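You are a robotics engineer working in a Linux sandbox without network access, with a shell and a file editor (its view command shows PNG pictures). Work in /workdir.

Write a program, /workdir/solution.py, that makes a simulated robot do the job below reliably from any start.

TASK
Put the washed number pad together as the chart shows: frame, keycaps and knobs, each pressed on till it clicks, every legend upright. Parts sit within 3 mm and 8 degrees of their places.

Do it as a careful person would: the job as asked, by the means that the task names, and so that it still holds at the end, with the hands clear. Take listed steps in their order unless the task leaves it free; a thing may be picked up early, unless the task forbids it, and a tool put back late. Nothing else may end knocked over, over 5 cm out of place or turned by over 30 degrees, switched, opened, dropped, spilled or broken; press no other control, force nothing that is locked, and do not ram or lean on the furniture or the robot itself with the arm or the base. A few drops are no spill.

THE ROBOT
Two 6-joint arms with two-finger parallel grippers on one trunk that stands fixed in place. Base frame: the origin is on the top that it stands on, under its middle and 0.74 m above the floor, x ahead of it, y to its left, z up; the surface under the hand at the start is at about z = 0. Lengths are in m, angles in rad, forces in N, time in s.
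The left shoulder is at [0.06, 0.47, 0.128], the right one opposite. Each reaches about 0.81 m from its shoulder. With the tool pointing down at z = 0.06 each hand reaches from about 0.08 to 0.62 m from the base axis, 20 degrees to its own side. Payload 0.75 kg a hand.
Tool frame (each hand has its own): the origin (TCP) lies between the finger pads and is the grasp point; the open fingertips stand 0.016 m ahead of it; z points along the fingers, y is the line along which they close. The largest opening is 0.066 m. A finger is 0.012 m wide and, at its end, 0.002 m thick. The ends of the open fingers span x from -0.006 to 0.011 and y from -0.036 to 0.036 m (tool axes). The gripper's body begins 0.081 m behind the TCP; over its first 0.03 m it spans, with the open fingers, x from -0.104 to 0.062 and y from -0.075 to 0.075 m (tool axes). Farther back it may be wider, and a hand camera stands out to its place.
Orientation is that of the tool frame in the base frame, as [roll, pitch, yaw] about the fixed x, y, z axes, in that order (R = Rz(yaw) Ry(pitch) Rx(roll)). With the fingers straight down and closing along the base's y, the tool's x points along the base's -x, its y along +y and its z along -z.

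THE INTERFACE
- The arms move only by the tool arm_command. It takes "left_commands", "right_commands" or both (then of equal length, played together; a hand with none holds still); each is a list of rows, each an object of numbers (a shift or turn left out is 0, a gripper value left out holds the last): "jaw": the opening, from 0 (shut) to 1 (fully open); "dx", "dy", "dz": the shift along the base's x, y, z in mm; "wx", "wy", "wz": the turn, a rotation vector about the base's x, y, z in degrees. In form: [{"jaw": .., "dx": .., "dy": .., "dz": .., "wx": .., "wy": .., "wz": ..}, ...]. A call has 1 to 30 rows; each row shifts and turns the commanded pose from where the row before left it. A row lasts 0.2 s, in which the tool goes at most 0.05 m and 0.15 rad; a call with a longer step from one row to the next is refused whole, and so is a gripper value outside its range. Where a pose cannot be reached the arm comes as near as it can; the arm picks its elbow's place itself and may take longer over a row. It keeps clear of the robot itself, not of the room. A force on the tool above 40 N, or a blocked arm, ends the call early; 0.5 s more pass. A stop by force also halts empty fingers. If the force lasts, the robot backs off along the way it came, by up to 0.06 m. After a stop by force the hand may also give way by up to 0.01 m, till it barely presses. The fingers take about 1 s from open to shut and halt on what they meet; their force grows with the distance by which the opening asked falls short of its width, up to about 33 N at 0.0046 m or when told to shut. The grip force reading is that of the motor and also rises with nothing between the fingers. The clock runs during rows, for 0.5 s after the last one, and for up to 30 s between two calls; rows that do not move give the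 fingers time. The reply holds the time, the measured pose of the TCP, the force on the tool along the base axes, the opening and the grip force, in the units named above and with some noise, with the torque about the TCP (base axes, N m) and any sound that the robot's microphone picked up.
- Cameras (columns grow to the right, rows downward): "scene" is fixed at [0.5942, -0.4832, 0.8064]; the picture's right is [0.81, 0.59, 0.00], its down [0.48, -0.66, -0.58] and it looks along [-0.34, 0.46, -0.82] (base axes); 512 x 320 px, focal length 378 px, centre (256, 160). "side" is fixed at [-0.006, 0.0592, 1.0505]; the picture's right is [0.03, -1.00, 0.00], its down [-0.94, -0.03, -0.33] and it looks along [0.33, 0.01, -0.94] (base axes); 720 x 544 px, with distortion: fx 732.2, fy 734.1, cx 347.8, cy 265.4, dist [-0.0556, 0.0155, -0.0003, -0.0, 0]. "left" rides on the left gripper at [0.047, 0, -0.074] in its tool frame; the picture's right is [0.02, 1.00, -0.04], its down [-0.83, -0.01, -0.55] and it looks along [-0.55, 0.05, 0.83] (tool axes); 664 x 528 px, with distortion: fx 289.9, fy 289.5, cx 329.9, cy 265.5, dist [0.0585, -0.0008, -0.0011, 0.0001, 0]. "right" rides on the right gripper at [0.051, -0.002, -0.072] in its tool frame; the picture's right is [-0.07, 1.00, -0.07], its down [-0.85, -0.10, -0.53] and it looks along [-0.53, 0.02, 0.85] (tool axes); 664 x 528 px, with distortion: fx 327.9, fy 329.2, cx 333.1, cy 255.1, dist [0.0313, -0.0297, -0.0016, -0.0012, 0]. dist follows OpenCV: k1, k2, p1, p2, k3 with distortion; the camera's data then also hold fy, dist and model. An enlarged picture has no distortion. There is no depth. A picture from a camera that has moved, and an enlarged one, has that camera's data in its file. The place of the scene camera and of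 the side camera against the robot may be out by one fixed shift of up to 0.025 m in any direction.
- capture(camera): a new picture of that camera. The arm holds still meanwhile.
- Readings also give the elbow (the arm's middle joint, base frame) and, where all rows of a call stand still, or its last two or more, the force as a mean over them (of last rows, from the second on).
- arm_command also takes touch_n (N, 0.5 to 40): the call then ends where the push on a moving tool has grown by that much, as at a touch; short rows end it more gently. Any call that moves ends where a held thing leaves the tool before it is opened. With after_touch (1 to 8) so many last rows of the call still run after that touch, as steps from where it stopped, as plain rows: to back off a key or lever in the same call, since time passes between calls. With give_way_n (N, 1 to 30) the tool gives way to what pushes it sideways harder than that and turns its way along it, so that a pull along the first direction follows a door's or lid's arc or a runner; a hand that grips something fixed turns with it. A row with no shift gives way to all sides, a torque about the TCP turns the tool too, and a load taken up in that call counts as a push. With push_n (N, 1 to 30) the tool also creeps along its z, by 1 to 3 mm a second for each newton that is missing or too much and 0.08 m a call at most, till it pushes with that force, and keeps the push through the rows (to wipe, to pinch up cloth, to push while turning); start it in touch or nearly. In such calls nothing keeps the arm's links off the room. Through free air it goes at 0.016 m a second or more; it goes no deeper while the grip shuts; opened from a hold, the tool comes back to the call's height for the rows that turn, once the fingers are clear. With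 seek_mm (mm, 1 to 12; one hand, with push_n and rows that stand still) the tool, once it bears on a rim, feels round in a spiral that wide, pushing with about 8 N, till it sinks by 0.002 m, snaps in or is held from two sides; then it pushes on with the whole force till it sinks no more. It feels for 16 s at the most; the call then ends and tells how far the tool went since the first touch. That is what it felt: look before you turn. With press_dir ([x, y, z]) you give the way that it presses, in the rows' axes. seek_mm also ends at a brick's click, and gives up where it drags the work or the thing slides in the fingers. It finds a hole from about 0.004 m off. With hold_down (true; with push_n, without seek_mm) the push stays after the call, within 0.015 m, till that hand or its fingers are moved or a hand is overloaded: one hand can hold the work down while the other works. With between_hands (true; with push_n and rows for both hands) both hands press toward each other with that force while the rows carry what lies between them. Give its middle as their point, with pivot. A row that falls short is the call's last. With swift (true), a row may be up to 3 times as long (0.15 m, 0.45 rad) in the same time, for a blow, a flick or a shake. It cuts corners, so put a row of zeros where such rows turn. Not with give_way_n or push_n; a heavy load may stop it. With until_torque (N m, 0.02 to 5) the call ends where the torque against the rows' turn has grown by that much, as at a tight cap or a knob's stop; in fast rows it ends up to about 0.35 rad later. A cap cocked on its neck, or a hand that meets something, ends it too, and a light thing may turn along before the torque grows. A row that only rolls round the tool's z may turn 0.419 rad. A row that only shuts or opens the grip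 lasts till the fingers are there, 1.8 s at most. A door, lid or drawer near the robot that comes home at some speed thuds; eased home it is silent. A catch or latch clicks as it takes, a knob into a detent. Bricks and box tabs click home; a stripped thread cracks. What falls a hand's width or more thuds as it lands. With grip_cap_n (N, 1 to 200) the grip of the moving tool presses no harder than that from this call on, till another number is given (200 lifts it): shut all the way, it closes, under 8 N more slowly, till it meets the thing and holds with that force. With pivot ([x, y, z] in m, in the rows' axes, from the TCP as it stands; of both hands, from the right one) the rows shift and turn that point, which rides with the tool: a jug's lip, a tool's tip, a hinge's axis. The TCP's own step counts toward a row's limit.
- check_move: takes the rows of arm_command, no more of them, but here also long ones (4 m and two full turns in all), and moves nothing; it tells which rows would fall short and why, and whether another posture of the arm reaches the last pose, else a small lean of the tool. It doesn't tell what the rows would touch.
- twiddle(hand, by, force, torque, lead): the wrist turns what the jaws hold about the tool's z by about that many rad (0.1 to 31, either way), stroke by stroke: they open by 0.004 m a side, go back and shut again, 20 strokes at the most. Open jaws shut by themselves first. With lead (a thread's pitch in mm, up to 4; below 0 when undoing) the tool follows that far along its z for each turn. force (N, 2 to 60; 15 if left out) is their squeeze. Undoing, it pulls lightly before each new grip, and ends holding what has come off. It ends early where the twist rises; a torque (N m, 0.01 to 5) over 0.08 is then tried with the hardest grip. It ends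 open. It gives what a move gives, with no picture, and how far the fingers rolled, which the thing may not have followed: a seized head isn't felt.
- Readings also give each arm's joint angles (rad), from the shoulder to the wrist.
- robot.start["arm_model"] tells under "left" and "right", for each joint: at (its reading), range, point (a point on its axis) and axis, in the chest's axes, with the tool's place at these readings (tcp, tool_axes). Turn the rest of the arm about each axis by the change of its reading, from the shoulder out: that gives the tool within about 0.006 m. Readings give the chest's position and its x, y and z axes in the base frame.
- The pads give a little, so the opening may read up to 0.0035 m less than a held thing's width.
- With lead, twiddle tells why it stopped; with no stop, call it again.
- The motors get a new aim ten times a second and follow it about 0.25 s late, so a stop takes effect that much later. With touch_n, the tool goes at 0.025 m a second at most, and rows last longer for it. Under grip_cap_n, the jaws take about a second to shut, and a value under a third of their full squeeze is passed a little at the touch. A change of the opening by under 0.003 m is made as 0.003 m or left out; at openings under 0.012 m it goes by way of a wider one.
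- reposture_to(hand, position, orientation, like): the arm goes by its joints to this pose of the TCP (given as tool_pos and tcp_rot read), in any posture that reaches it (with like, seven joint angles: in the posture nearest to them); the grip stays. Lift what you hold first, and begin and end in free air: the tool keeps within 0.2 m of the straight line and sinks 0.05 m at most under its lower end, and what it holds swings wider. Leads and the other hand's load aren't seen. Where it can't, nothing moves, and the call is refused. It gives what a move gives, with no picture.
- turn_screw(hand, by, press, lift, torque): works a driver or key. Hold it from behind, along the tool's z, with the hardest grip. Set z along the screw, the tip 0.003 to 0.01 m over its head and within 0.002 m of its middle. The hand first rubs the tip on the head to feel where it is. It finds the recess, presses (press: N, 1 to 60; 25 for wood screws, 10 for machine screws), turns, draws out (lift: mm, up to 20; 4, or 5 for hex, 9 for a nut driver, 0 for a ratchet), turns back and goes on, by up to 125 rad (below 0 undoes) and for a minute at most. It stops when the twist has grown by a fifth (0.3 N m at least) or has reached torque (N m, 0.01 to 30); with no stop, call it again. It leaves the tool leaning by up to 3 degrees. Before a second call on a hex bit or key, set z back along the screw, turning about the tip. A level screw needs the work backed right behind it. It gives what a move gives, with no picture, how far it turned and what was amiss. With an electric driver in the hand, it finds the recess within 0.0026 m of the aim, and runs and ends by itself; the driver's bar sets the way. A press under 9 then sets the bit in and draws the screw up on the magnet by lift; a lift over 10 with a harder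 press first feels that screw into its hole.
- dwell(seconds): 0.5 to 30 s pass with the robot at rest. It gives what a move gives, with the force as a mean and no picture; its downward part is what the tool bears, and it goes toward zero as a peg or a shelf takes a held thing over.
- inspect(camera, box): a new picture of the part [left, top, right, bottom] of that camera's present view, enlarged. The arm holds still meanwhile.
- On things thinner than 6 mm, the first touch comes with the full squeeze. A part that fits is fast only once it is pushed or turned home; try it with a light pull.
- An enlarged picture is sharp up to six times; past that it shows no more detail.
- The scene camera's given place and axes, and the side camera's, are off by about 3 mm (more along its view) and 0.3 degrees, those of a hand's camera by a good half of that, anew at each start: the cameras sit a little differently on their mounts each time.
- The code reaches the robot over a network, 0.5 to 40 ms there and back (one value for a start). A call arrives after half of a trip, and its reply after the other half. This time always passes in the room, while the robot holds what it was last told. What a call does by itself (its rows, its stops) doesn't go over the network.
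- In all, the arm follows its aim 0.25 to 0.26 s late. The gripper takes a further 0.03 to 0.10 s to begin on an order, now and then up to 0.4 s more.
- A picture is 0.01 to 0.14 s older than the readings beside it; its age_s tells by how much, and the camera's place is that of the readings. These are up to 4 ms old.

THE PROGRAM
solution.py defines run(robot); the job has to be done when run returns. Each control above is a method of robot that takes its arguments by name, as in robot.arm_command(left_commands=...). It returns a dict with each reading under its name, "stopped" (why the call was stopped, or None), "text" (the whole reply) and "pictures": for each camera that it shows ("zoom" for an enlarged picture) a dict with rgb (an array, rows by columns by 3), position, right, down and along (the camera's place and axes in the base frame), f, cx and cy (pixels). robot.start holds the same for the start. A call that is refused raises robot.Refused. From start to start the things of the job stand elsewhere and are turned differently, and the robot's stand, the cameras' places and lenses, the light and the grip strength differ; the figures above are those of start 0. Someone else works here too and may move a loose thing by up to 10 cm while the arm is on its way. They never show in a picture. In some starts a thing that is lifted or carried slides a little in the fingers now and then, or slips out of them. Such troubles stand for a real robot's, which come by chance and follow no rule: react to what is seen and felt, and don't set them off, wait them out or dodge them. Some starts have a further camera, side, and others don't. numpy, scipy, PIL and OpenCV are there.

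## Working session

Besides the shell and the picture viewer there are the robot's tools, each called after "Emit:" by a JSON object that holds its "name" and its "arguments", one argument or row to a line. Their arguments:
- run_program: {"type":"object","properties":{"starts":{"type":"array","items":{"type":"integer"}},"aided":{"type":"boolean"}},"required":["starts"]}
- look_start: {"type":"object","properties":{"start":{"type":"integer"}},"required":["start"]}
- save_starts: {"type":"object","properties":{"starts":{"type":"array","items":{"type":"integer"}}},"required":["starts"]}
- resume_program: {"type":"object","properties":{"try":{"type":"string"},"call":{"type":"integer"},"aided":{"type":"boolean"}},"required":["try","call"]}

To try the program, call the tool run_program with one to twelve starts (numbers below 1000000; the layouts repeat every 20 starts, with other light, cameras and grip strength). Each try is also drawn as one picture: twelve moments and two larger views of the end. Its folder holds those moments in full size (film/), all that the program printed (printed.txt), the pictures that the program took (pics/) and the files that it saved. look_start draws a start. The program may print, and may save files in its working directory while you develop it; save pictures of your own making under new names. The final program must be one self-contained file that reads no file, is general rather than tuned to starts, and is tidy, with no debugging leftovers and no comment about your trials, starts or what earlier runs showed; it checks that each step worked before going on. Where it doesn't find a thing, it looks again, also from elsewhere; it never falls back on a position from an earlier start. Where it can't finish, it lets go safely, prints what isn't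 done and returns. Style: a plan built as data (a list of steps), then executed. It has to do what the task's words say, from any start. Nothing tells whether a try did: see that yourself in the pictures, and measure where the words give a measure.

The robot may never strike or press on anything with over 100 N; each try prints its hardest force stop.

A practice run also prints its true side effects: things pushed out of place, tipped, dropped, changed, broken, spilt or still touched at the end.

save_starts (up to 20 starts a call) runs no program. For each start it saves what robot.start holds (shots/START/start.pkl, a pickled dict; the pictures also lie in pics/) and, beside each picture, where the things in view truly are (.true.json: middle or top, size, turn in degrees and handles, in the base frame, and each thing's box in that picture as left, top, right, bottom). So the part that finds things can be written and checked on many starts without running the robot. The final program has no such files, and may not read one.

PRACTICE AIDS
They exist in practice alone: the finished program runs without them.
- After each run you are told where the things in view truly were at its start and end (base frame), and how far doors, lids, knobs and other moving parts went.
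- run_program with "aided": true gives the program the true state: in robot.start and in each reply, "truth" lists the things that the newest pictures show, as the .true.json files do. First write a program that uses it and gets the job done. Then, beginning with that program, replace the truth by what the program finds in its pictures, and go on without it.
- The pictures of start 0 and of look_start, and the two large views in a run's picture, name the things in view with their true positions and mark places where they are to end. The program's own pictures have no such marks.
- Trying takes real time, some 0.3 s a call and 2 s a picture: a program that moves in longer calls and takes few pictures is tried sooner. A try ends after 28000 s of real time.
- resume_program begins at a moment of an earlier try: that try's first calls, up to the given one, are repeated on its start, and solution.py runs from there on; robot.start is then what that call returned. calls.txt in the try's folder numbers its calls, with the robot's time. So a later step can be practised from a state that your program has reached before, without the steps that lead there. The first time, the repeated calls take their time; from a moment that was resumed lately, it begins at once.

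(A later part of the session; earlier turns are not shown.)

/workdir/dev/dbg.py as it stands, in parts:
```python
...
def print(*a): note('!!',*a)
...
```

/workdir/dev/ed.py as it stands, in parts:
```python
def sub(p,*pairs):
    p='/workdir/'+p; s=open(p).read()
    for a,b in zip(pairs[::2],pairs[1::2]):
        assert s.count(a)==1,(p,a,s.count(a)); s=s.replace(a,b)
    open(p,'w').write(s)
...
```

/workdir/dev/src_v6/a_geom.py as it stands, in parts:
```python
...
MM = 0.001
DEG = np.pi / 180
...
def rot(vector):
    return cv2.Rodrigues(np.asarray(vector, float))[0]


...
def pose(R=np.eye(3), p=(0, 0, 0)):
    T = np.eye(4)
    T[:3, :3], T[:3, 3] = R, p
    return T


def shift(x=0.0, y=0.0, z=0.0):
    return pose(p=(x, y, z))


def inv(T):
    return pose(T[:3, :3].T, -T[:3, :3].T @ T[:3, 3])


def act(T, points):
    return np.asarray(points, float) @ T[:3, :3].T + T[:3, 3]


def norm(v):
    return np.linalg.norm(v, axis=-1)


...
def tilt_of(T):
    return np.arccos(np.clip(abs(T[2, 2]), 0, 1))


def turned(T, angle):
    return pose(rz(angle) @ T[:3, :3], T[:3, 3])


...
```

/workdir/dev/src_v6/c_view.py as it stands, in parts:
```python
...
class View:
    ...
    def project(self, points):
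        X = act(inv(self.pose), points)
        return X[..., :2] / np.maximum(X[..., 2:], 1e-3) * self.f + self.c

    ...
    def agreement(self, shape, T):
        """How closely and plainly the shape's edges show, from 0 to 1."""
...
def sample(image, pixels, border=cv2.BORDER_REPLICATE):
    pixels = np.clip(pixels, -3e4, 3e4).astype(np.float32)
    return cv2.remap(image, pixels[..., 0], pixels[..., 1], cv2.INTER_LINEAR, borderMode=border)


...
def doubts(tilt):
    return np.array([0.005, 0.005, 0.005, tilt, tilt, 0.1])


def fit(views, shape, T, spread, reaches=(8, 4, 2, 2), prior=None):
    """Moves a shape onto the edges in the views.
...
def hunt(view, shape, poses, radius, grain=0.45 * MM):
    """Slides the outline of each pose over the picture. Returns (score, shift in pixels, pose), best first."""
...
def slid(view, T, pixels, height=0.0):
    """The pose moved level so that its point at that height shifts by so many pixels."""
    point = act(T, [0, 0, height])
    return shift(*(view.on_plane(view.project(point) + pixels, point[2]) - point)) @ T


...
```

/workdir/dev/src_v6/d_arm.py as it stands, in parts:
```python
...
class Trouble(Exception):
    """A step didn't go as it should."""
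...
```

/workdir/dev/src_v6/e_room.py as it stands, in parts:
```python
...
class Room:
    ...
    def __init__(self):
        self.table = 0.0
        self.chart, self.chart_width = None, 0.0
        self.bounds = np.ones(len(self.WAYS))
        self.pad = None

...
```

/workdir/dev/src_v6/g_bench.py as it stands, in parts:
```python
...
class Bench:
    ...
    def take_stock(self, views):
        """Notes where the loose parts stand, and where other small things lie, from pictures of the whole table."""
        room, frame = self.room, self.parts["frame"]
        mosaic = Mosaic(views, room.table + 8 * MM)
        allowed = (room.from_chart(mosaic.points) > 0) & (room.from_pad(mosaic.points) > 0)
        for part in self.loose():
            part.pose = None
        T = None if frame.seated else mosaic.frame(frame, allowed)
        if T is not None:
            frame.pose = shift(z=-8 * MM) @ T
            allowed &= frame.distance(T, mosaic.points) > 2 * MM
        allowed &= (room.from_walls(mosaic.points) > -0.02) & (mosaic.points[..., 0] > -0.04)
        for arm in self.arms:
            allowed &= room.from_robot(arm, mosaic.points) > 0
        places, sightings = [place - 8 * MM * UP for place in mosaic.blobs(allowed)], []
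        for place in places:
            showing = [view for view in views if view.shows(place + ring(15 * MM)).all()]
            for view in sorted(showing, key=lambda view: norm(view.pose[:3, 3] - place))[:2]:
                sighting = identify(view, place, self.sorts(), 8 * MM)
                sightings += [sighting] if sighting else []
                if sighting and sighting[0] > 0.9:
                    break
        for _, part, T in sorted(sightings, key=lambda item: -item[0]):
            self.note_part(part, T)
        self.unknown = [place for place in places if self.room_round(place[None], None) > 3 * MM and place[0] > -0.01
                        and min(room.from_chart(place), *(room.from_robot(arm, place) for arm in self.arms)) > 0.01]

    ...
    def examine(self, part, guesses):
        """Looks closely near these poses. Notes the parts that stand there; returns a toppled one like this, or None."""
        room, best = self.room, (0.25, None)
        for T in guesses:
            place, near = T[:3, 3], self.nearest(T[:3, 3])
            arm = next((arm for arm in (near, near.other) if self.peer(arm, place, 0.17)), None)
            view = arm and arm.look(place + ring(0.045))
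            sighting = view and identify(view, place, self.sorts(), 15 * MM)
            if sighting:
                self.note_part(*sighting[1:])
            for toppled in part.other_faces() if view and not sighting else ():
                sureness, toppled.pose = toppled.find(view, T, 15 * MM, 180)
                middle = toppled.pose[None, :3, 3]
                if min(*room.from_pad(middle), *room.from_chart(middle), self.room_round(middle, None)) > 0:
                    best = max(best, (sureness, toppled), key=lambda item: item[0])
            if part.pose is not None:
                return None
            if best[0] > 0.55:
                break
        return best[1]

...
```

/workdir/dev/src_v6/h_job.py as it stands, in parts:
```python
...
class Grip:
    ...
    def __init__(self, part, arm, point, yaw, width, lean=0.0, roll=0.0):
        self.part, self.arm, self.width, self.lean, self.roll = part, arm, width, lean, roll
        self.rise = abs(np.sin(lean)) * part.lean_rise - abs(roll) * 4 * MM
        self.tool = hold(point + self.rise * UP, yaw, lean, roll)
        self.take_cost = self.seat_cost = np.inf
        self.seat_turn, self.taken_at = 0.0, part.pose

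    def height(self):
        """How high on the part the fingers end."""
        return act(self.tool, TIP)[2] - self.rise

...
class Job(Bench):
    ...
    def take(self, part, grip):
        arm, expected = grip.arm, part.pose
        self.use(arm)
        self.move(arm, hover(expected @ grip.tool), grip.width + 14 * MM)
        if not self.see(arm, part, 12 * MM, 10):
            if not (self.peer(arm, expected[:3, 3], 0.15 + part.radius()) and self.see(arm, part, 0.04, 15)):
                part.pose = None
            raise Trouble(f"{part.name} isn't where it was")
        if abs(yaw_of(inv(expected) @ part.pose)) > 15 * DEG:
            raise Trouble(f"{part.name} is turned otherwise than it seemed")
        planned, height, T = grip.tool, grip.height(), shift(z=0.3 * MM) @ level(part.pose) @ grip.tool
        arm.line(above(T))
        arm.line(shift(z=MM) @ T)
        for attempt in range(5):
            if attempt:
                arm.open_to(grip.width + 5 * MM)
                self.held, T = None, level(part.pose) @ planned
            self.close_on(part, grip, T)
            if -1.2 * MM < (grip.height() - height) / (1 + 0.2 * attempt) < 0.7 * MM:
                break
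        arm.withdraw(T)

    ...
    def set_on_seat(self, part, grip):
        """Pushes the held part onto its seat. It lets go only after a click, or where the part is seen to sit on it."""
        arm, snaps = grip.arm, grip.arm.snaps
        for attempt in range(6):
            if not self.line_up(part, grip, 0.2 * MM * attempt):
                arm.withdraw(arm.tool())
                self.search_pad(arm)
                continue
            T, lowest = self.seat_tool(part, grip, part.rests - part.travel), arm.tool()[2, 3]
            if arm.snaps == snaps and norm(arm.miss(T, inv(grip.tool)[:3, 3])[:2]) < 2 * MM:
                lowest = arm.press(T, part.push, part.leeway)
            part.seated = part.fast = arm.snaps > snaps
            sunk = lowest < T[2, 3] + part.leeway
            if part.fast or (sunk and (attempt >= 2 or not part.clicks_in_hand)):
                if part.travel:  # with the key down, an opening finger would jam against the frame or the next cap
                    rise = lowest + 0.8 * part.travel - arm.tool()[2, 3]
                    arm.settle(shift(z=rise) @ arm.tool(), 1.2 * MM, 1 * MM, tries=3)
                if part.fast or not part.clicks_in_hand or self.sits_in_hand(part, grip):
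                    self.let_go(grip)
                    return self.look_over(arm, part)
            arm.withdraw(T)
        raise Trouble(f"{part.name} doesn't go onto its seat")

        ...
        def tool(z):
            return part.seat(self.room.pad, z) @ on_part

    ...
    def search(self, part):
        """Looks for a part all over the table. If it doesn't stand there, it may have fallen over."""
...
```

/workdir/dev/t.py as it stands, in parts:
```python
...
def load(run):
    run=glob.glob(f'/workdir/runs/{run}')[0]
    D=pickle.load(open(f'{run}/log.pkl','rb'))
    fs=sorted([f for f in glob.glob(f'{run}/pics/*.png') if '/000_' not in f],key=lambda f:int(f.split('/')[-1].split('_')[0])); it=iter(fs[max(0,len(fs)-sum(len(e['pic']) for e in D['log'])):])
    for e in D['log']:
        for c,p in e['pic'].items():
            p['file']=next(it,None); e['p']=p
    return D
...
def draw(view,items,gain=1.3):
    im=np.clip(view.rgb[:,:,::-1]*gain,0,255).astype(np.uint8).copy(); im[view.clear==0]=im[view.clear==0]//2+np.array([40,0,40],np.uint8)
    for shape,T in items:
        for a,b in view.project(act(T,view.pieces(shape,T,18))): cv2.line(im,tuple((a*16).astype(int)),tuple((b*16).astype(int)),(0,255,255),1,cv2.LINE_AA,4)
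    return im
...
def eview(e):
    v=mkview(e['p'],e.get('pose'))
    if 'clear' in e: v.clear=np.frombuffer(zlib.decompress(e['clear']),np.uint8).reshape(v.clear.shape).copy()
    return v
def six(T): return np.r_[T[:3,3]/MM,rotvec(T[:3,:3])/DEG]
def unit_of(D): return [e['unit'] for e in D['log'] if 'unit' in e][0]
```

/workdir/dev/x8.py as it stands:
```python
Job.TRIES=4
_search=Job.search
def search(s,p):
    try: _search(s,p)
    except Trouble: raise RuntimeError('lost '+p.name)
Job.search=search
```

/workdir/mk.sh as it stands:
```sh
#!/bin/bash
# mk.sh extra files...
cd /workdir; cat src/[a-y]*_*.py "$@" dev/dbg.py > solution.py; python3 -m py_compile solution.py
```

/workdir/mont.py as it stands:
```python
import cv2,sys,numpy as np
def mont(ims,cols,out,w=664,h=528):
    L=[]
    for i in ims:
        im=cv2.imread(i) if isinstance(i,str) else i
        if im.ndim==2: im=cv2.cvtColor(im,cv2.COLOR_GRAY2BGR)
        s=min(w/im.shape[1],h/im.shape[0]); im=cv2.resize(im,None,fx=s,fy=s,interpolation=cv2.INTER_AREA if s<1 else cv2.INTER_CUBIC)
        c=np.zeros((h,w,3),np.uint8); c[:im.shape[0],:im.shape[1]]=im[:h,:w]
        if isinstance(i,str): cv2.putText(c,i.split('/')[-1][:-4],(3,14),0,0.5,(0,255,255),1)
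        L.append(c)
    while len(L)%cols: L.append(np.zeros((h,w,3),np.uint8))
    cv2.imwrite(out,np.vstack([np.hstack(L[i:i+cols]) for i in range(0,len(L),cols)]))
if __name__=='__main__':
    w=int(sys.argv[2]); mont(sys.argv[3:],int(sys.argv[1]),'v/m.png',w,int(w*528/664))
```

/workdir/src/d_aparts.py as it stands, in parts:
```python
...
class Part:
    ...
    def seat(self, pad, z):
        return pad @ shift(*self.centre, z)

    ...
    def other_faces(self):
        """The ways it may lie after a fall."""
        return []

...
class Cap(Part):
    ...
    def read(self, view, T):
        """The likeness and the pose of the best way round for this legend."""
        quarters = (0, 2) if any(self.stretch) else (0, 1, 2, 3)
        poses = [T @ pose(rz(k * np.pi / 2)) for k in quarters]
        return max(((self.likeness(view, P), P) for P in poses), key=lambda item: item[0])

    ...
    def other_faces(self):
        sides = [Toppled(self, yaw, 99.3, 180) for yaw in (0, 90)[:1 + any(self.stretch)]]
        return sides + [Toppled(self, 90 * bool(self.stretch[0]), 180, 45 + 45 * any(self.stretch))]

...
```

```bash
cd /workdir/dev && cat > s9.py <<'EOF'
import sys,glob,re,numpy as np
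for g in sys.argv[1:]:
  for r in sorted(glob.glob('/workdir/runs/'+g)):
    for sec in open(r+'/notes.txt').read().split('===== ')[1:]:
        name=sec.split(' t ')[0]
        if name in('frame','check') or 'knob' in name: continue
        held=None; f=None; snap=False; out=[]; z=0; stop=''
        for l in sec.split('\n'):
            m=re.search(r'choose (.).*lean (-?\d+)',l)
            if m: out.append('|%s%s'%(m[1],m[2]))
            m=re.search(r'held \[(.*)\] roll (\S+)',l)
            if m: held=list(map(float,m[1].split()))+[float(m[2])]
            if 'snap' in l: snap=True
            if 'arm_command' in l and 'arm_command None' not in l: stop='S'
            m=re.search(r'bear (\d+) \[(.*?)\]',l)
            if m: f=int(m[1]); z=float(m[2].split()[2])
            if 'pressed' in l:
                if f!=2: out.append('%s:%s%s@%.1f%s'%('h%.1f/r%.0f'%tuple(held[2:]) if held else 'top',f,stop,z,'*' if snap else ''))
                f=None; snap=False; held=None; stop=''
            if 'on_seat' in l: out.append(l.split()[2][0]+l.split('[')[2].split()[2]); held=None
            if '!!' in l: out.append('!!')
        if sum('@' in o for o in out)>1: print(r[-11:].replace('_start',' '),name,*out)
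EOF
python3 s9.py '025*' '030*'
```

```text
025 20 7 |r10 h4.7/r0:9@2.0 h4.7/r0:9@1.8 h4.7/r0:14@-1.6* T5.0
025 20 2 |r10 h5.1/r-5:9@2.1 h5.0/r-5:14@-1.1* T5.5
025 22 8 |l0 h3.5/r5:24S@0.8 h3.6/r4:24S@0.6 h2.9/r4:24S@0.7 T6.7 T6.8 top:9@0.6* T5.4
025 22 1 |r35 |l0 h3.7/r1:9@1.4 h3.8/r1:14@-1.9* T5.7
025 22 3 |l0 h5.8/r4:29@0.4 h5.8/r4:29@-0.1 h5.8/r4:29@-0.0 T7.4 T7.0 top:4@0.7* T5.8
025 22 + |r18 h4.4/r5:29@0.7 h5.3/r1:29@-2.1* T5.7
025 22 Enter |l0 h3.6/r-5:29@0.8 h3.6/r-4:14@-0.7* T5.9
025 26 9 |r0 h4.9/r5:9@2.0 h4.9/r5:9@-1.8* T4.6
025 35 Enter |r0 h4.2/r5:19S@0.4 h4.3/r5:14@-2.3* T5.5
030 38 x |r0 !! |l35 |l0 h3.7/r0:9@1.6 h3.7/r0:9@-1.4* T5.1
030 39 8 |r10 h4.3/r5:19S@0.9 h4.3/r5:14@-0.4* T5.5
030 39 2 |r-18 h4.9/r-5:29@0.6 h4.9/r-4:19S@0.4 h5.1/r-4:24S@0.1 F15.0 h5.1/r-3:9@2.5 h5.0/r-3:29@0.7 T8.2 T7.3 top:19@-0.1* T7.2
030 39 + |r0 h3.2/r-6:29@-0.5 h3.3/r-6:19S@-0.2 h3.3/r-6:24S@-0.3 T5.4 T6.8 top:14@-0.7* T5.0
030 39 Enter |l0 h3.5/r5:9@2.4 h5.8/r-2:29@0.2 h5.9/r-2:29@-0.0 T7.8 T7.2 top:9@0.6* T6.0
030 41 9 |r0 h3.0/r5:29@-0.1 h3.1/r5:29@-0.2 h3.2/r5:29@0.3 T8.0 T6.6 top:9@0.7* T5.5
030 41 2 |l-10 h4.9/r-5:19S@0.5 h4.9/r-4:19S@-0.3* T-3.0
030 41 Del |r0 !! |r0 h2.8/r-5:29@0.0 h2.7/r-4:29@0.3 h2.8/r-4:29@1.0 T8.2 !! !! !!
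030 43 x |r0 h4.1/r0:24S@0.2 h4.1/r0:14@-2.0* T5.1
030 43 9 |r0 h3.1/r5:29@-0.3 h2.9/r5:29@0.2 h2.9/r5:29@-0.3 T6.9 T6.7 top:4@0.3* T3.9
030 43 3 |l0 |r0 h3.2/r-5:24S@1.1 h3.2/r-5:29@-0.5* T5.7
030 43 Del |r0 h5.8/r-5:29@-0.0 h5.8/r-4:9@2.1 h6.0/r-4:9@1.8 h5.9/r-4:9@1.9 h6.2/r-4:9@1.7 h5.8/r-4:14@-0.7* T5.0
030 43 - |l0 |r0 h6.5/r-0:24S@-1.3 h3.8/r-0:14@-2.0* T5.7
030 43 Enter |r0 h3.5/r5:29@1.0 h5.6/r-3:9@1.5 h5.7/r-3:24S@1.0 F8.6 h5.6/r-3:24S@1.3 T8.4 T7.2 top:14@0.9* T6.1
030 44 5 |r0 h3.0/r-4:24S@-0.0 h3.0/r-4:29@-1.3* T5.2
030 44 6 |r0 !! |r0 h3.1/r-4:24S@-1.1 h3.1/r-4:29@0.1 h3.2/r-4:24@-1.6* T5.6
030 44 Del |l0 h3.9/r1:24S@0.7 h4.0/r1:29@1.2 h4.3/r1:29@0.2 T7.0 T7.0 top:14@0.2* T5.5
030 44 - |l0 h7.9/r1:9@1.8 h7.9/r1:9@-1.9* T4.9
030 44 + |r0 h2.3/r6:9@2.1 h2.4/r5:24S@0.5 h2.4/r5:29@0.1 F4.9 h3.6/r5:29@-1.4 F6.1 h4.2/r5:9@1.5 h4.1/r4:24@-1.4* T5.7
030 44 Enter |r0 h3.9/r-4:24S@0.9 h3.9/r-4:9@1.9 h3.9/r-4:29@0.6* T6.8
030 52 6 |r0 h3.2/r4:29@-0.0 h3.1/r4:24S@-0.3* T5.6
030 57 9 |r0 h2.7/r-5:9@2.0 h2.8/r-5:9@1.7 h2.8/r-5:24S@-0.5 T7.3 T6.8 top:4@0.4* T5.3
030 57 3 |l0 h2.9/r5:9@1.9 h2.9/r5:19S@1.0 h3.3/r5:19@-1.1* T4.9
030 57 Del |r0 h3.5/r-5:9@1.8 h3.5/r-5:24S@-0.4 h3.6/r-5:24S@-0.7 F3.9 h3.5/r-4:24@-1.0* F-4.1 T5.7
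030 57 Enter |r-10 h3.8/r4:24S@-0.6 h4.3/r3:19S@0.7 h4.5/r3:29@0.0 T8.4 T7.5 top:14@0.6* T6.0
```

```bash
cd /workdir/dev && cat d1.py; python3 d1.py 030_start41 right 853 865; python3 - <<'EOF'
import pickle
D=pickle.load(open('/workdir/runs/030_start41/log.pkl','rb'))
for e in D['log']:
    if 860<=e['n']<=864: print(e['n'],e['read']['right_finger_gap'],e['read']['right_gripper_force'],e['args'])
EOF
```

```text
from t import *
class R: pass
def arms(run):
    D=load(run); r=R(); r.start=dict(D['start']); n=int(run.split('start')[1])%20
    r.start['pictures']=pickle.load(open(f'/workdir/shots/{n}/start.pkl','rb'))['pictures']
    return D,{a:Arm(r,a) for a in('left','right')}
def table(run):
    D,A=arms(run); out={a:[] for a in A}
    for e in D['log']:
        for a,arm in A.items():
            if e['name']=='reposture_to' and e['args']['hand']==a:
                arm.aim=pose(Rotation.from_euler('xyz',e['args']['orientation']).as_matrix(),e['args']['position']); arm.reading=e['read']
            if e['name']=='arm_command' and a+'_commands' in e['args']:
                q0=arm.joints(); Q=[arm.ik(arm.aim)]
                for r in e['args'][a+'_commands']:
                    arm.aim=pose(rot(np.array([r['wx'],r['wy'],r['wz']])*DEG)@arm.aim[:3,:3],arm.aim[:3,3]+np.array([r['dx'],r['dy'],r['dz']])*MM); Q.append(arm.ik(arm.aim))
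                arm.reading=e['read']
                if e['read']['stopped']: arm.aim=arm.read_pose(); continue
                out[a].append(dict(n=e['n'],q=arm.joints(),dq=arm.joints()-q0,lag=arm.lag(),Q=np.array(Q),F=arm.read('wrist_force'),p=arm.read('tool_pos'),tag=e['tag'],arm=arm))
    return out
if __name__=='__main__':
    T=table(sys.argv[1])
    np.set_printoptions(precision=2,formatter={'float':lambda v:'%6.2f'%v})
    for r in T[sys.argv[2]]:
        if int(sys.argv[3])<=r['n']<=int(sys.argv[4]): print('%4d'%r['n'],'%2d'%len(r['Q']),np.round(r['q'][1:3]/DEG).astype(int),'dq',r['dq'][:5]/DEG,'lag',r['lag']/DEG,'Fz %.0f'%r['F'][2],'z %.0f'%(r['p'][2]/MM))
 853  5 [49 59] dq [  0.01  -0.01   0.02   0.00  -0.01] lag [  0.21   2.72   1.26  -0.10  -0.01   0.26] Fz 28 z 40
 854  5 [49 59] dq [ -0.01  -0.02   0.03  -0.00  -0.01] lag [  0.23   3.29   1.56  -0.13  -0.02   0.28] Fz 35 z 40
 855  3 [49 58] dq [ -0.02   0.07  -0.16   0.05   0.12] lag [  0.19  -1.57  -0.05  -0.04  -0.29   0.21] Fz -2 z 40
 856  5 [49 58] dq [  0.02  -0.12  -0.13  -0.03   0.29] lag [  0.18  -1.46  -1.19  -0.02   0.68   0.21] Fz -4 z 42
 857  5 [49 58] dq [ -0.01   0.04  -0.35   0.04   0.46] lag [  0.17  -1.53  -1.10  -0.07   0.51   0.21] Fz -5 z 43
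 860  4 [49 57] dq [  0.09   0.11  -0.46  -0.31   0.44] lag [  0.08  -1.64  -0.64   0.25   0.07   0.03] Fz -5 z 45
 861  6 [52 53] dq [ -2.55   2.85  -4.89   6.33   5.39] lag [ -0.16  -0.43  -0.47   0.25   0.17  -0.08] Fz -1 z 46
 862  5 [52 52] dq [ -0.25  -0.29  -0.09   0.19   0.81] lag [ -0.06  -2.96  -0.35   0.10   0.25  -0.00] Fz -5 z 49
 863  5 [51 52] dq [  0.16  -0.67  -0.41  -0.18   1.18] lag [  0.17  -2.88  -0.61  -0.07   0.07  -0.13] Fz -5 z 58
 864  6 [50 50] dq [ -0.28  -0.68  -1.96  -0.17   2.05] lag [ -0.11  -2.66  -0.95   0.06   0.38  -0.34] Fz -7 z 74
860 0.0196 0.1 {'right_commands': [{'dx': 0.0, 'dy': 0.0, 'dz': 0.0, 'wx': 0.0, 'wy': 0.0, 'wz': 0.0, 'jaw': 0.28939393939393937}, {'dx': 0.0, 'dy': 0.0, 'dz': 0.0, 'wx': 0.0, 'wy': 0.0, 'wz': 0.0}, {'dx': 0.0, 'dy': 0.0, 'dz': 0.0, 'wx': 0.0, 'wy': 0.0, 'wz': 0.0}]}
861 0.0196 0.1 {'right_commands': [{'dx': 0.1, 'dy': -1.3, 'dz': -9.7, 'wx': -1.1, 'wy': 0.7, 'wz': -0.1}, {'dx': 0.6, 'dy': -0.4, 'dz': -0.3, 'wx': 0.6, 'wy': 2.8, 'wz': 0.0}, {'dx': 0.6, 'dy': -0.4, 'dz': -0.1, 'wx': 0.6, 'wy': 2.3, 'wz': 0.0}, {'dx': 0.4, 'dy': -0.2, 'dz': -0.1, 'wx': 0.3, 'wy': 1.5, 'wz': -0.0}, {'dx': 0.1, 'dy': -0.1, 'dz': -0.1, 'wx': 0.2, 'wy': 0.6, 'wz': -0.0}]}
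862 0.0196 0.0 {'right_commands': [{'dx': 1.0, 'dy': 1.2, 'dz': 21.0, 'wx': 1.5, 'wy': -1.3, 'wz': 0.0}, {'dx': 0.0, 'dy': -1.1, 'dz': 2.1, 'wx': -0.0, 'wy': 0.0, 'wz': -0.0}, {'dx': 0.1, 'dy': -0.8, 'dz': 1.5, 'wx': -0.0, 'wy': 0.1, 'wz': -0.0}, {'dx': -0.2, 'dy': -0.1, 'dz': 0.6, 'wx': -0.0, 'wy': -0.0, 'wz': -0.0}]}
863 0.0196 0.0 {'right_commands': [{'dx': 0.4, 'dy': -0.4, 'dz': -0.1, 'wx': -0.2, 'wy': -0.1, 'wz': -0.3}, {'dx': 0.2, 'dy': -0.2, 'dz': 4.4, 'wx': 0.1, 'wy': -0.1, 'wz': -0.1}, {'dx': -2.5, 'dy': 1.9, 'dz': 3.1, 'wx': 0.0, 'wy': -0.2, 'wz': 0.3}, {'dx': -0.0, 'dy': -0.0, 'dz': 1.2, 'wx': 0.0, 'wy': 0.0, 'wz': -0.0}]}
864 0.0344 0.0 {'right_commands': [{'dx': 2.1, 'dy': -1.6, 'dz': 0.0, 'wx': 0.1, 'wy': -0.0, 'wz': 0.0, 'jaw': 0.5203366454037021}, {'dx': 1.2, 'dy': -0.1, 'dz': 6.3, 'wx': 0.1, 'wy': -0.1, 'wz': 0.1}, {'dx': 0.9, 'dy': -0.0, 'dz': 5.3, 'wx': 0.1, 'wy': -0.1, 'wz': 0.1}, {'dx': 0.8, 'dy': -0.1, 'dz': 3.5, 'wx': 0.0, 'wy': -0.1, 'wz': 0.0}, {'dx': 0.1, 'dy': 0.0, 'dz': 1.0, 'wx': 0.1, 'wy': 0.0, 'wz': 0.1}]}
```

```bash
cd /workdir/dev && cat snap.py resume.py; cat > f8.py <<'EOF'
from t import *
D=load('030_start41'); u=unit_of(D); E={e['n']:e for e in D['log']}; ims=[]
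for n in (866,873,877):
    pad=E[n-1]['fits'][-1][1]; v=eview(E[n]); c=Cap('Del',u); T=c.seat(pad,7*u); res=[]
    for t in c.other_faces():
        t0=time.time()
        yaws=np.arange(-t.span,t.span,10)*DEG
        mid=shift(z=t.height/2)
        poses=[turned(T,a)@mid@pose(rot(np.r_[s,0]*DEG))@inv(mid) for a in yaws for s in itertools.product((-15,0,15),repeat=2)]
        H=hunt(v,t.shape,poses,16*MM,.6*MM)[:10]
        for sc,px,P in H:
            P,sh=fit([v],t.shape,slid(v,P,px,t.height/2),doubts(.1),(16,10,6,3,2)); res.append((v.agreement(t.shape,P),sc,t,P))
    a,sc,t,P=max(res,key=lambda r:r[0]); print(n,a,sc,t.height,six(inv(T)@P),tilt_of(P)/DEG,time.time()-t0)
    ims.append(draw(v,[(t.shape,P)],1))
mont(ims,3,'/workdir/v/m.png',440,350)
EOF
python3 f8.py
```

```text
# snap.py RUN N : replays the run's own program offline up to call N and writes state_RUN_N.py (a dev prelude for resume_program)
import sys,os,pickle,base64,glob,numpy as np,cv2,tempfile
sys.path.insert(0,'/workdir/dev')
from t import load
run,N=sys.argv[1],int(sys.argv[2]); D=load(run); import json
class Stop(BaseException): pass
def state(J):
    return dict(arms=[{k:v for k,v in vars(a).items() if k in('lens','offsets','table_tint','aim','pinned','drift','snaps')} for a in J.arms],room=dict(vars(J.room)),unit=J.unit,
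      parts={n:(p.pose,p.seated,p.fast) for n,p in J.parts.items()},parked=[a.name for a in J.parked],start=D['start'],optics={a.name:{k:(v if k!='rgb' else v.shape) for k,v in a.optics.items()} for a in J.arms})
class R:
    class Refused(Exception): pass
    def __init__(s):
        s.start=dict(D['start'],pictures={}); s.n=0
        for c in('left','right'):
            p=json.load(open(f'/workdir/runs/{run}/pics/000_{c}.json')); s.start['pictures'][c]=dict(D.get('optics',{}).get(c,p),rgb=cv2.imread(f'/workdir/runs/{run}/pics/000_{c}.png'))
    def __getattr__(s,name):
        def call(**k):
            if s.n>=N:
                open(f'/workdir/dev/state_{run}_{N}.py','w').write('STATE=%r\n'%base64.b85encode(pickle.dumps(state(G['JOB']))).decode()); print('saved'); os._exit(0)
            e=D['log'][s.n]; s.n+=1
            assert e['name']==name,(s.n,name,e['name'])
            if e['args']!=k: print('differs',s.n,name)
            r=dict(e['read'])
            if e['pic']: r['pictures']={'zoom':dict(e['p'],rgb=cv2.imread(e['p']['file'])[:,:,::-1].copy())}
            return r
        return call
os.chdir(tempfile.mkdtemp()); G={}; exec(compile(open(f'/workdir/runs/{run}/solution.py').read(),'sol','exec'),G); G['run'](R()); print(open('notes.txt').read()[-1500:])
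def restore(robot):
    import pickle
    S=pickle.loads(base64.b85decode(STATE)); now=robot.start
    robot.start=dict(S['start'],pictures={c:dict(o,rgb=np.zeros(o['rgb'],np.uint8)) for c,o in S['optics'].items()})
    J=Job(robot); _job(J); J.unit=S['unit']; vars(J.room).update(S['room'])
    for a,d in zip(J.arms,S['arms']): vars(a).update(d)
    r=robot.dwell(seconds=.5)
    for a in J.arms: a.reading=r
    J.parts={p.name:p for p in [Frame(J.unit), *(Cap(key, J.unit) for key in KEYS), *(Knob(name, J.unit) for name in SHAFTS)]}
    for n,(T,s,f) in S['parts'].items(): p=J.parts[n]; p.pose,p.seated,p.fast=T,s,f
    J.parked={a for a in J.arms if a.name in S['parked']}
    return J
866 0.6061593375127529 0.8878392791613026 0.017464997516232532 [  0.183  -5.481  -8.9    24.24   16.218 170.841] 19.199627410064473 0.2874436378479004
873 0.5462601165319471 0.8688257639882817 0.017464997516232532 [  3.222  -2.435  -1.565  -0.521  -1.183 -68.788] 1.6600309096719439 0.3004741668701172
877 0.4404548777134912 0.8894074390072325 0.017464997516232532 [ 3.675  3.678 -1.921  2.794 -0.362 -0.81 ] 2.6179645324583434 0.2924928665161133
```

View /workdir/v/m.png

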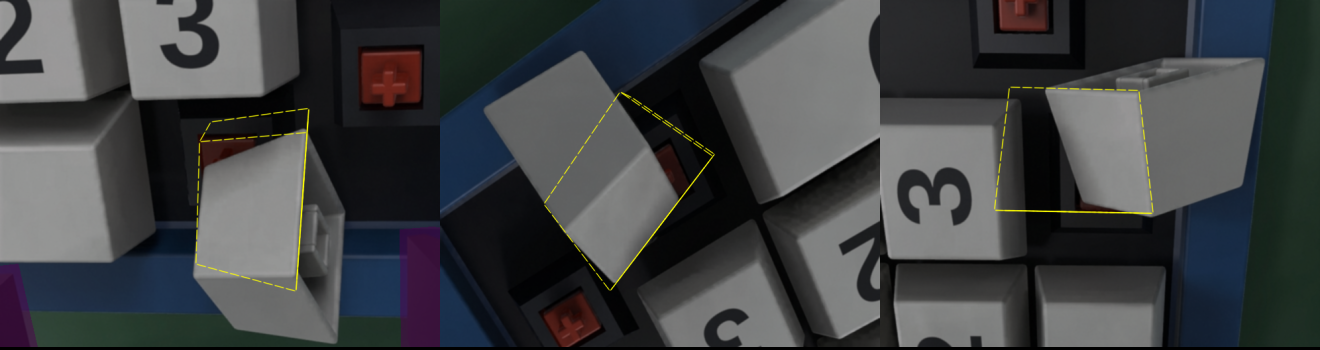

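```bash
cd /workdir/dev && cat > /tmp/e.py <<'EOF'
from ed import *
sub('src/h_job.py',
'self.rise = abs(np.sin(lean)) * part.lean_rise - abs(roll) * 4 * MM','self.rise = abs(np.sin(lean)) * part.lean_rise',
'''        for attempt in range(5):
            if attempt:''','''        deepest = -0.5 * MM if grip.roll else -1.2 * MM  # a finger that is too low wedges between two caps
        for attempt in range(5):
            if attempt:''',
'if -1.2 * MM < (grip.height() - height)','if deepest < (grip.height() - height)',
'rise = lowest + 0.8 * part.travel - arm.tool()[2, 3]','rise = lowest + (0.8 if part.fast else 0.55) * part.travel - arm.tool()[2, 3]',
'''            part.pose = None
            raise Trouble(f"{part.name} isn't to be seen")''','''            part.pose, part.failures = None, part.failures + 3
            raise Trouble(f"{part.name} isn't to be seen")''')
sub('src/g_bench.py','room, best = self.room, (0.25, None)','room, best = self.room, (0.3, None)',
'best = max(best, (sureness, toppled), key=lambda item: item[0])','best = max(best, (sureness - norm(middle[0] - place) / 0.07, toppled), key=lambda item: item[0])',
'if best[0] > 0.55:','if best[0] > 0.5:')
EOF
PYTHONPATH=. python3 /tmp/e.py; sed -n 488,512p ../runs/030_start52/notes.txt | cut -c1-130; python3 show.py 030_start52 3 440 890 905 905r 909
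```

```text
[824] !! - isn't where it was
[887] stock missing [] s 0.95 unknown [671.1 246.6] [48.8 368.0] [22.6 573.0] [47.1 588.5] [118.0 368.3] [676.2 185.4]
[890] choose left at [5.2 77.1 -5.5] pt [0.0 0.0 7.0] lean -45 cost 2.94 inf [180.0 0.0]
[894]    see True [1.0 -1.4 -1.2 0.5 -0.2 -0.3] share 0.91
[902]     settle [0.9 -1.2 0.6] -> [0.3 1.0 -0.3] [-1.6 -0.2 -0.0] 4
[904]     gap 0.00 14.80
[905]    see False [0.0 0.0 0.0 0.0 0.0 0.0] share 1.00
[905] !! - isn't in the hand as it should be
[918]     bear 2 [-1.3 0.2 -2.1] F [-4.3 1.2 5.1]
[920]     pressed [-1.3 0.3 -2.1] F [-5.6 1.1 -0.1] drift [-0.1 0.2 -0.2 -0.0 0.3 -0.1]
[922]     gap 18.20 17.70
[929]    see True [-0.0 -1.6 -1.7 0.2 -0.2 0.1] share 1.00
[933] choose right at [100.0 81.6 -7.2] pt [0.0 0.0 4.2] lean 0 cost 3.61 0.41 None
[937]    see True [-3.9 -0.3 4.5 -0.6 0.1 -0.1] share 0.90
[947]     settle [-0.6 -0.1 -2.6] -> [0.1 -0.3 0.2] [0.2 0.0 0.2] 6
[949]     gap 0.00 14.70
[950]    see True [-0.1 0.4 0.5 -0.6 2.8 -0.3] share 1.00
[950]    held [0.1 0.1 4.2] roll 1.03
[958]    see True [-0.0 0.0 0.1 -0.3 0.1 -0.0] share 1.00
[958]    held [0.1 0.1 4.2] roll 1.34
[959]    pad True [-0.2 -0.1 0.4 0.4 -0.7 0.1] share 0.85
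[960]     settle [-0.1 0.1 -1.4] -> [-0.1 0.1 -1.4] [-0.1 0.0 0.2] 0
[961]    see True [0.1 0.0 -0.2 -0.0 -0.1 -0.0] share 1.00
[961]    held [-0.0 0.1 4.4] roll 1.34
[962]    pad True [-0.3 0.4 0.3 -0.0 -0.0 0.0] share 0.81
```

View /workdir/v/m.png

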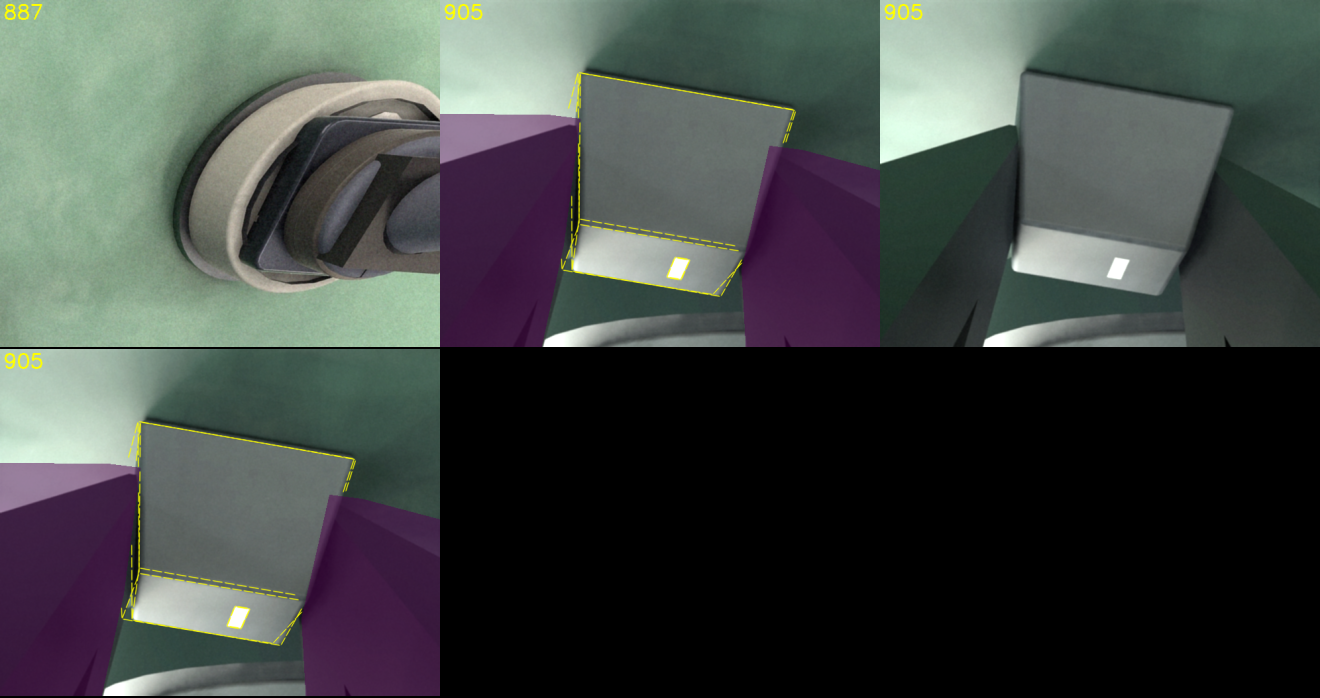

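```bash
cd /workdir/dev && cat > ends.py <<'EOF'
# ends.py RUNGLOB : the last whole-pad picture of each run
import sys,glob,cv2,numpy as np
sys.path.insert(0,'/workdir')
from mont import mont
L=[]
for r in [r for g in sys.argv[1:] for r in sorted(glob.glob('/workdir/runs/'+g))]:
    fs=sorted(glob.glob(r+'/pics/*.png'),key=lambda f:int(f.split('/')[-1].split('_')[0]))
    im=cv2.imread(fs[-2]); im=np.clip(im*min(2,235/np.percentile(im,98)),0,255).astype(np.uint8); cv2.putText(im,r.split('/')[-1],(5,28),0,1,(0,255,255),2); L.append(im)
mont(L,4,'/workdir/v/m.png',400,318)
EOF
python3 ends.py '030*'; cd ..; bash mk.sh dev/x8.py
```

```text
(no output)
```

View /workdir/v/m.png

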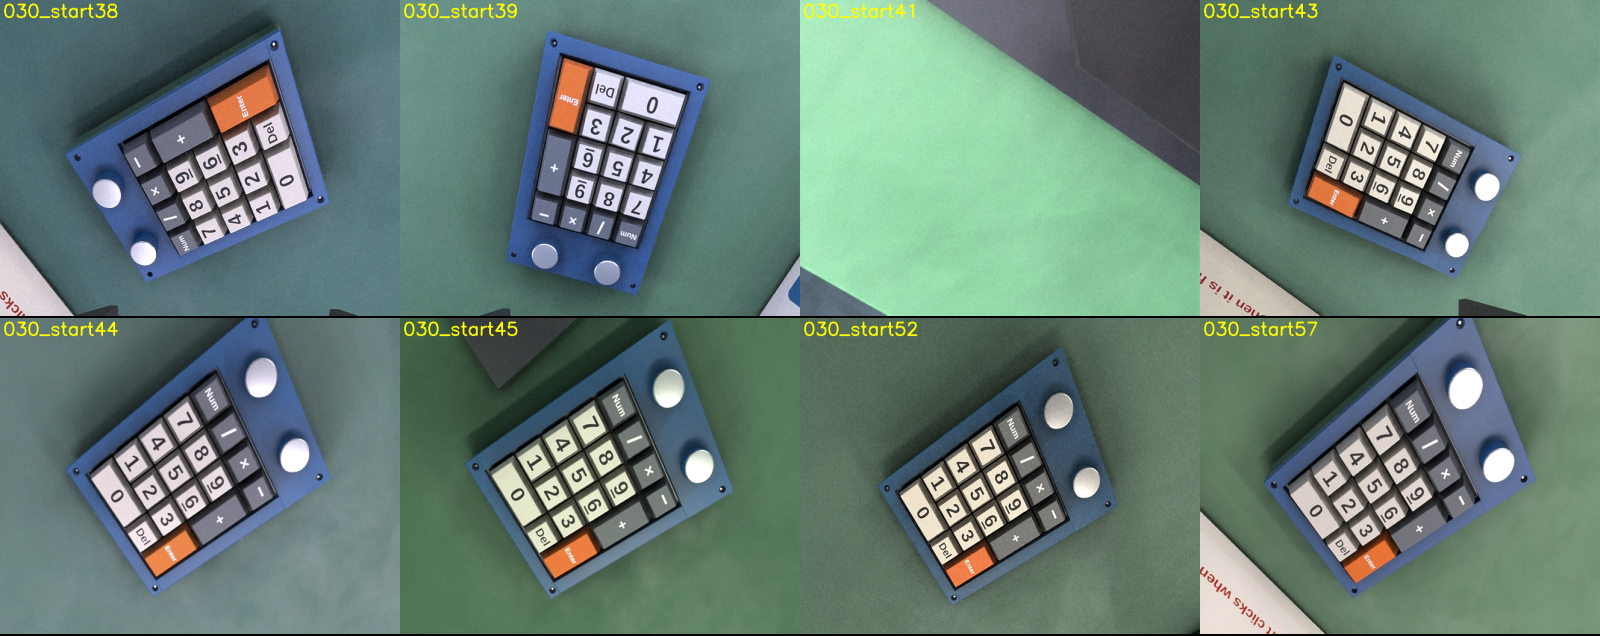

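```bash
cd /workdir/dev && cat > chart.py <<'EOF'
from t import *
L=[]
for r in [r for g in sys.argv[1:] for r in sorted(glob.glob('/workdir/runs/'+g))]:
    D=load(r.split('/')[-1]); E=[e for e in D['log'] if e['tag']=='tile']; R=E[0]['room']; w=R['chart_width']
    s,y=np.meshgrid(np.linspace(.72*w,0,290),np.linspace(w/2,-w/2,400),indexing='ij'); P=act(R['chart'],np.dstack([s*.5,y,s*.866]))
    im=np.zeros((290,400,3),np.float32); best=np.zeros((290,400))
    for e in E:
        if e['arm']!='left': continue
        v=eview(e); px=v.project(P); m=sample(v.clear,px,cv2.BORDER_CONSTANT)*(2+v.pose[0,2]); b=m>best; im[b]=sample(cv2.blur(v.rgb,(3,3)),px)[b]; best[b]=m[b]
    im=np.clip(im[...,::-1]*235/np.percentile(im,95),0,255).astype(np.uint8).copy(); cv2.putText(im,r[-2:],(5,28),0,1,(0,0,255),2); L.append(im)
mont(L,4,'/workdir/v/m.png',400,290)
EOF
python3 chart.py '030*' '025_start3[4-7]'
```

```text
(no output)
```

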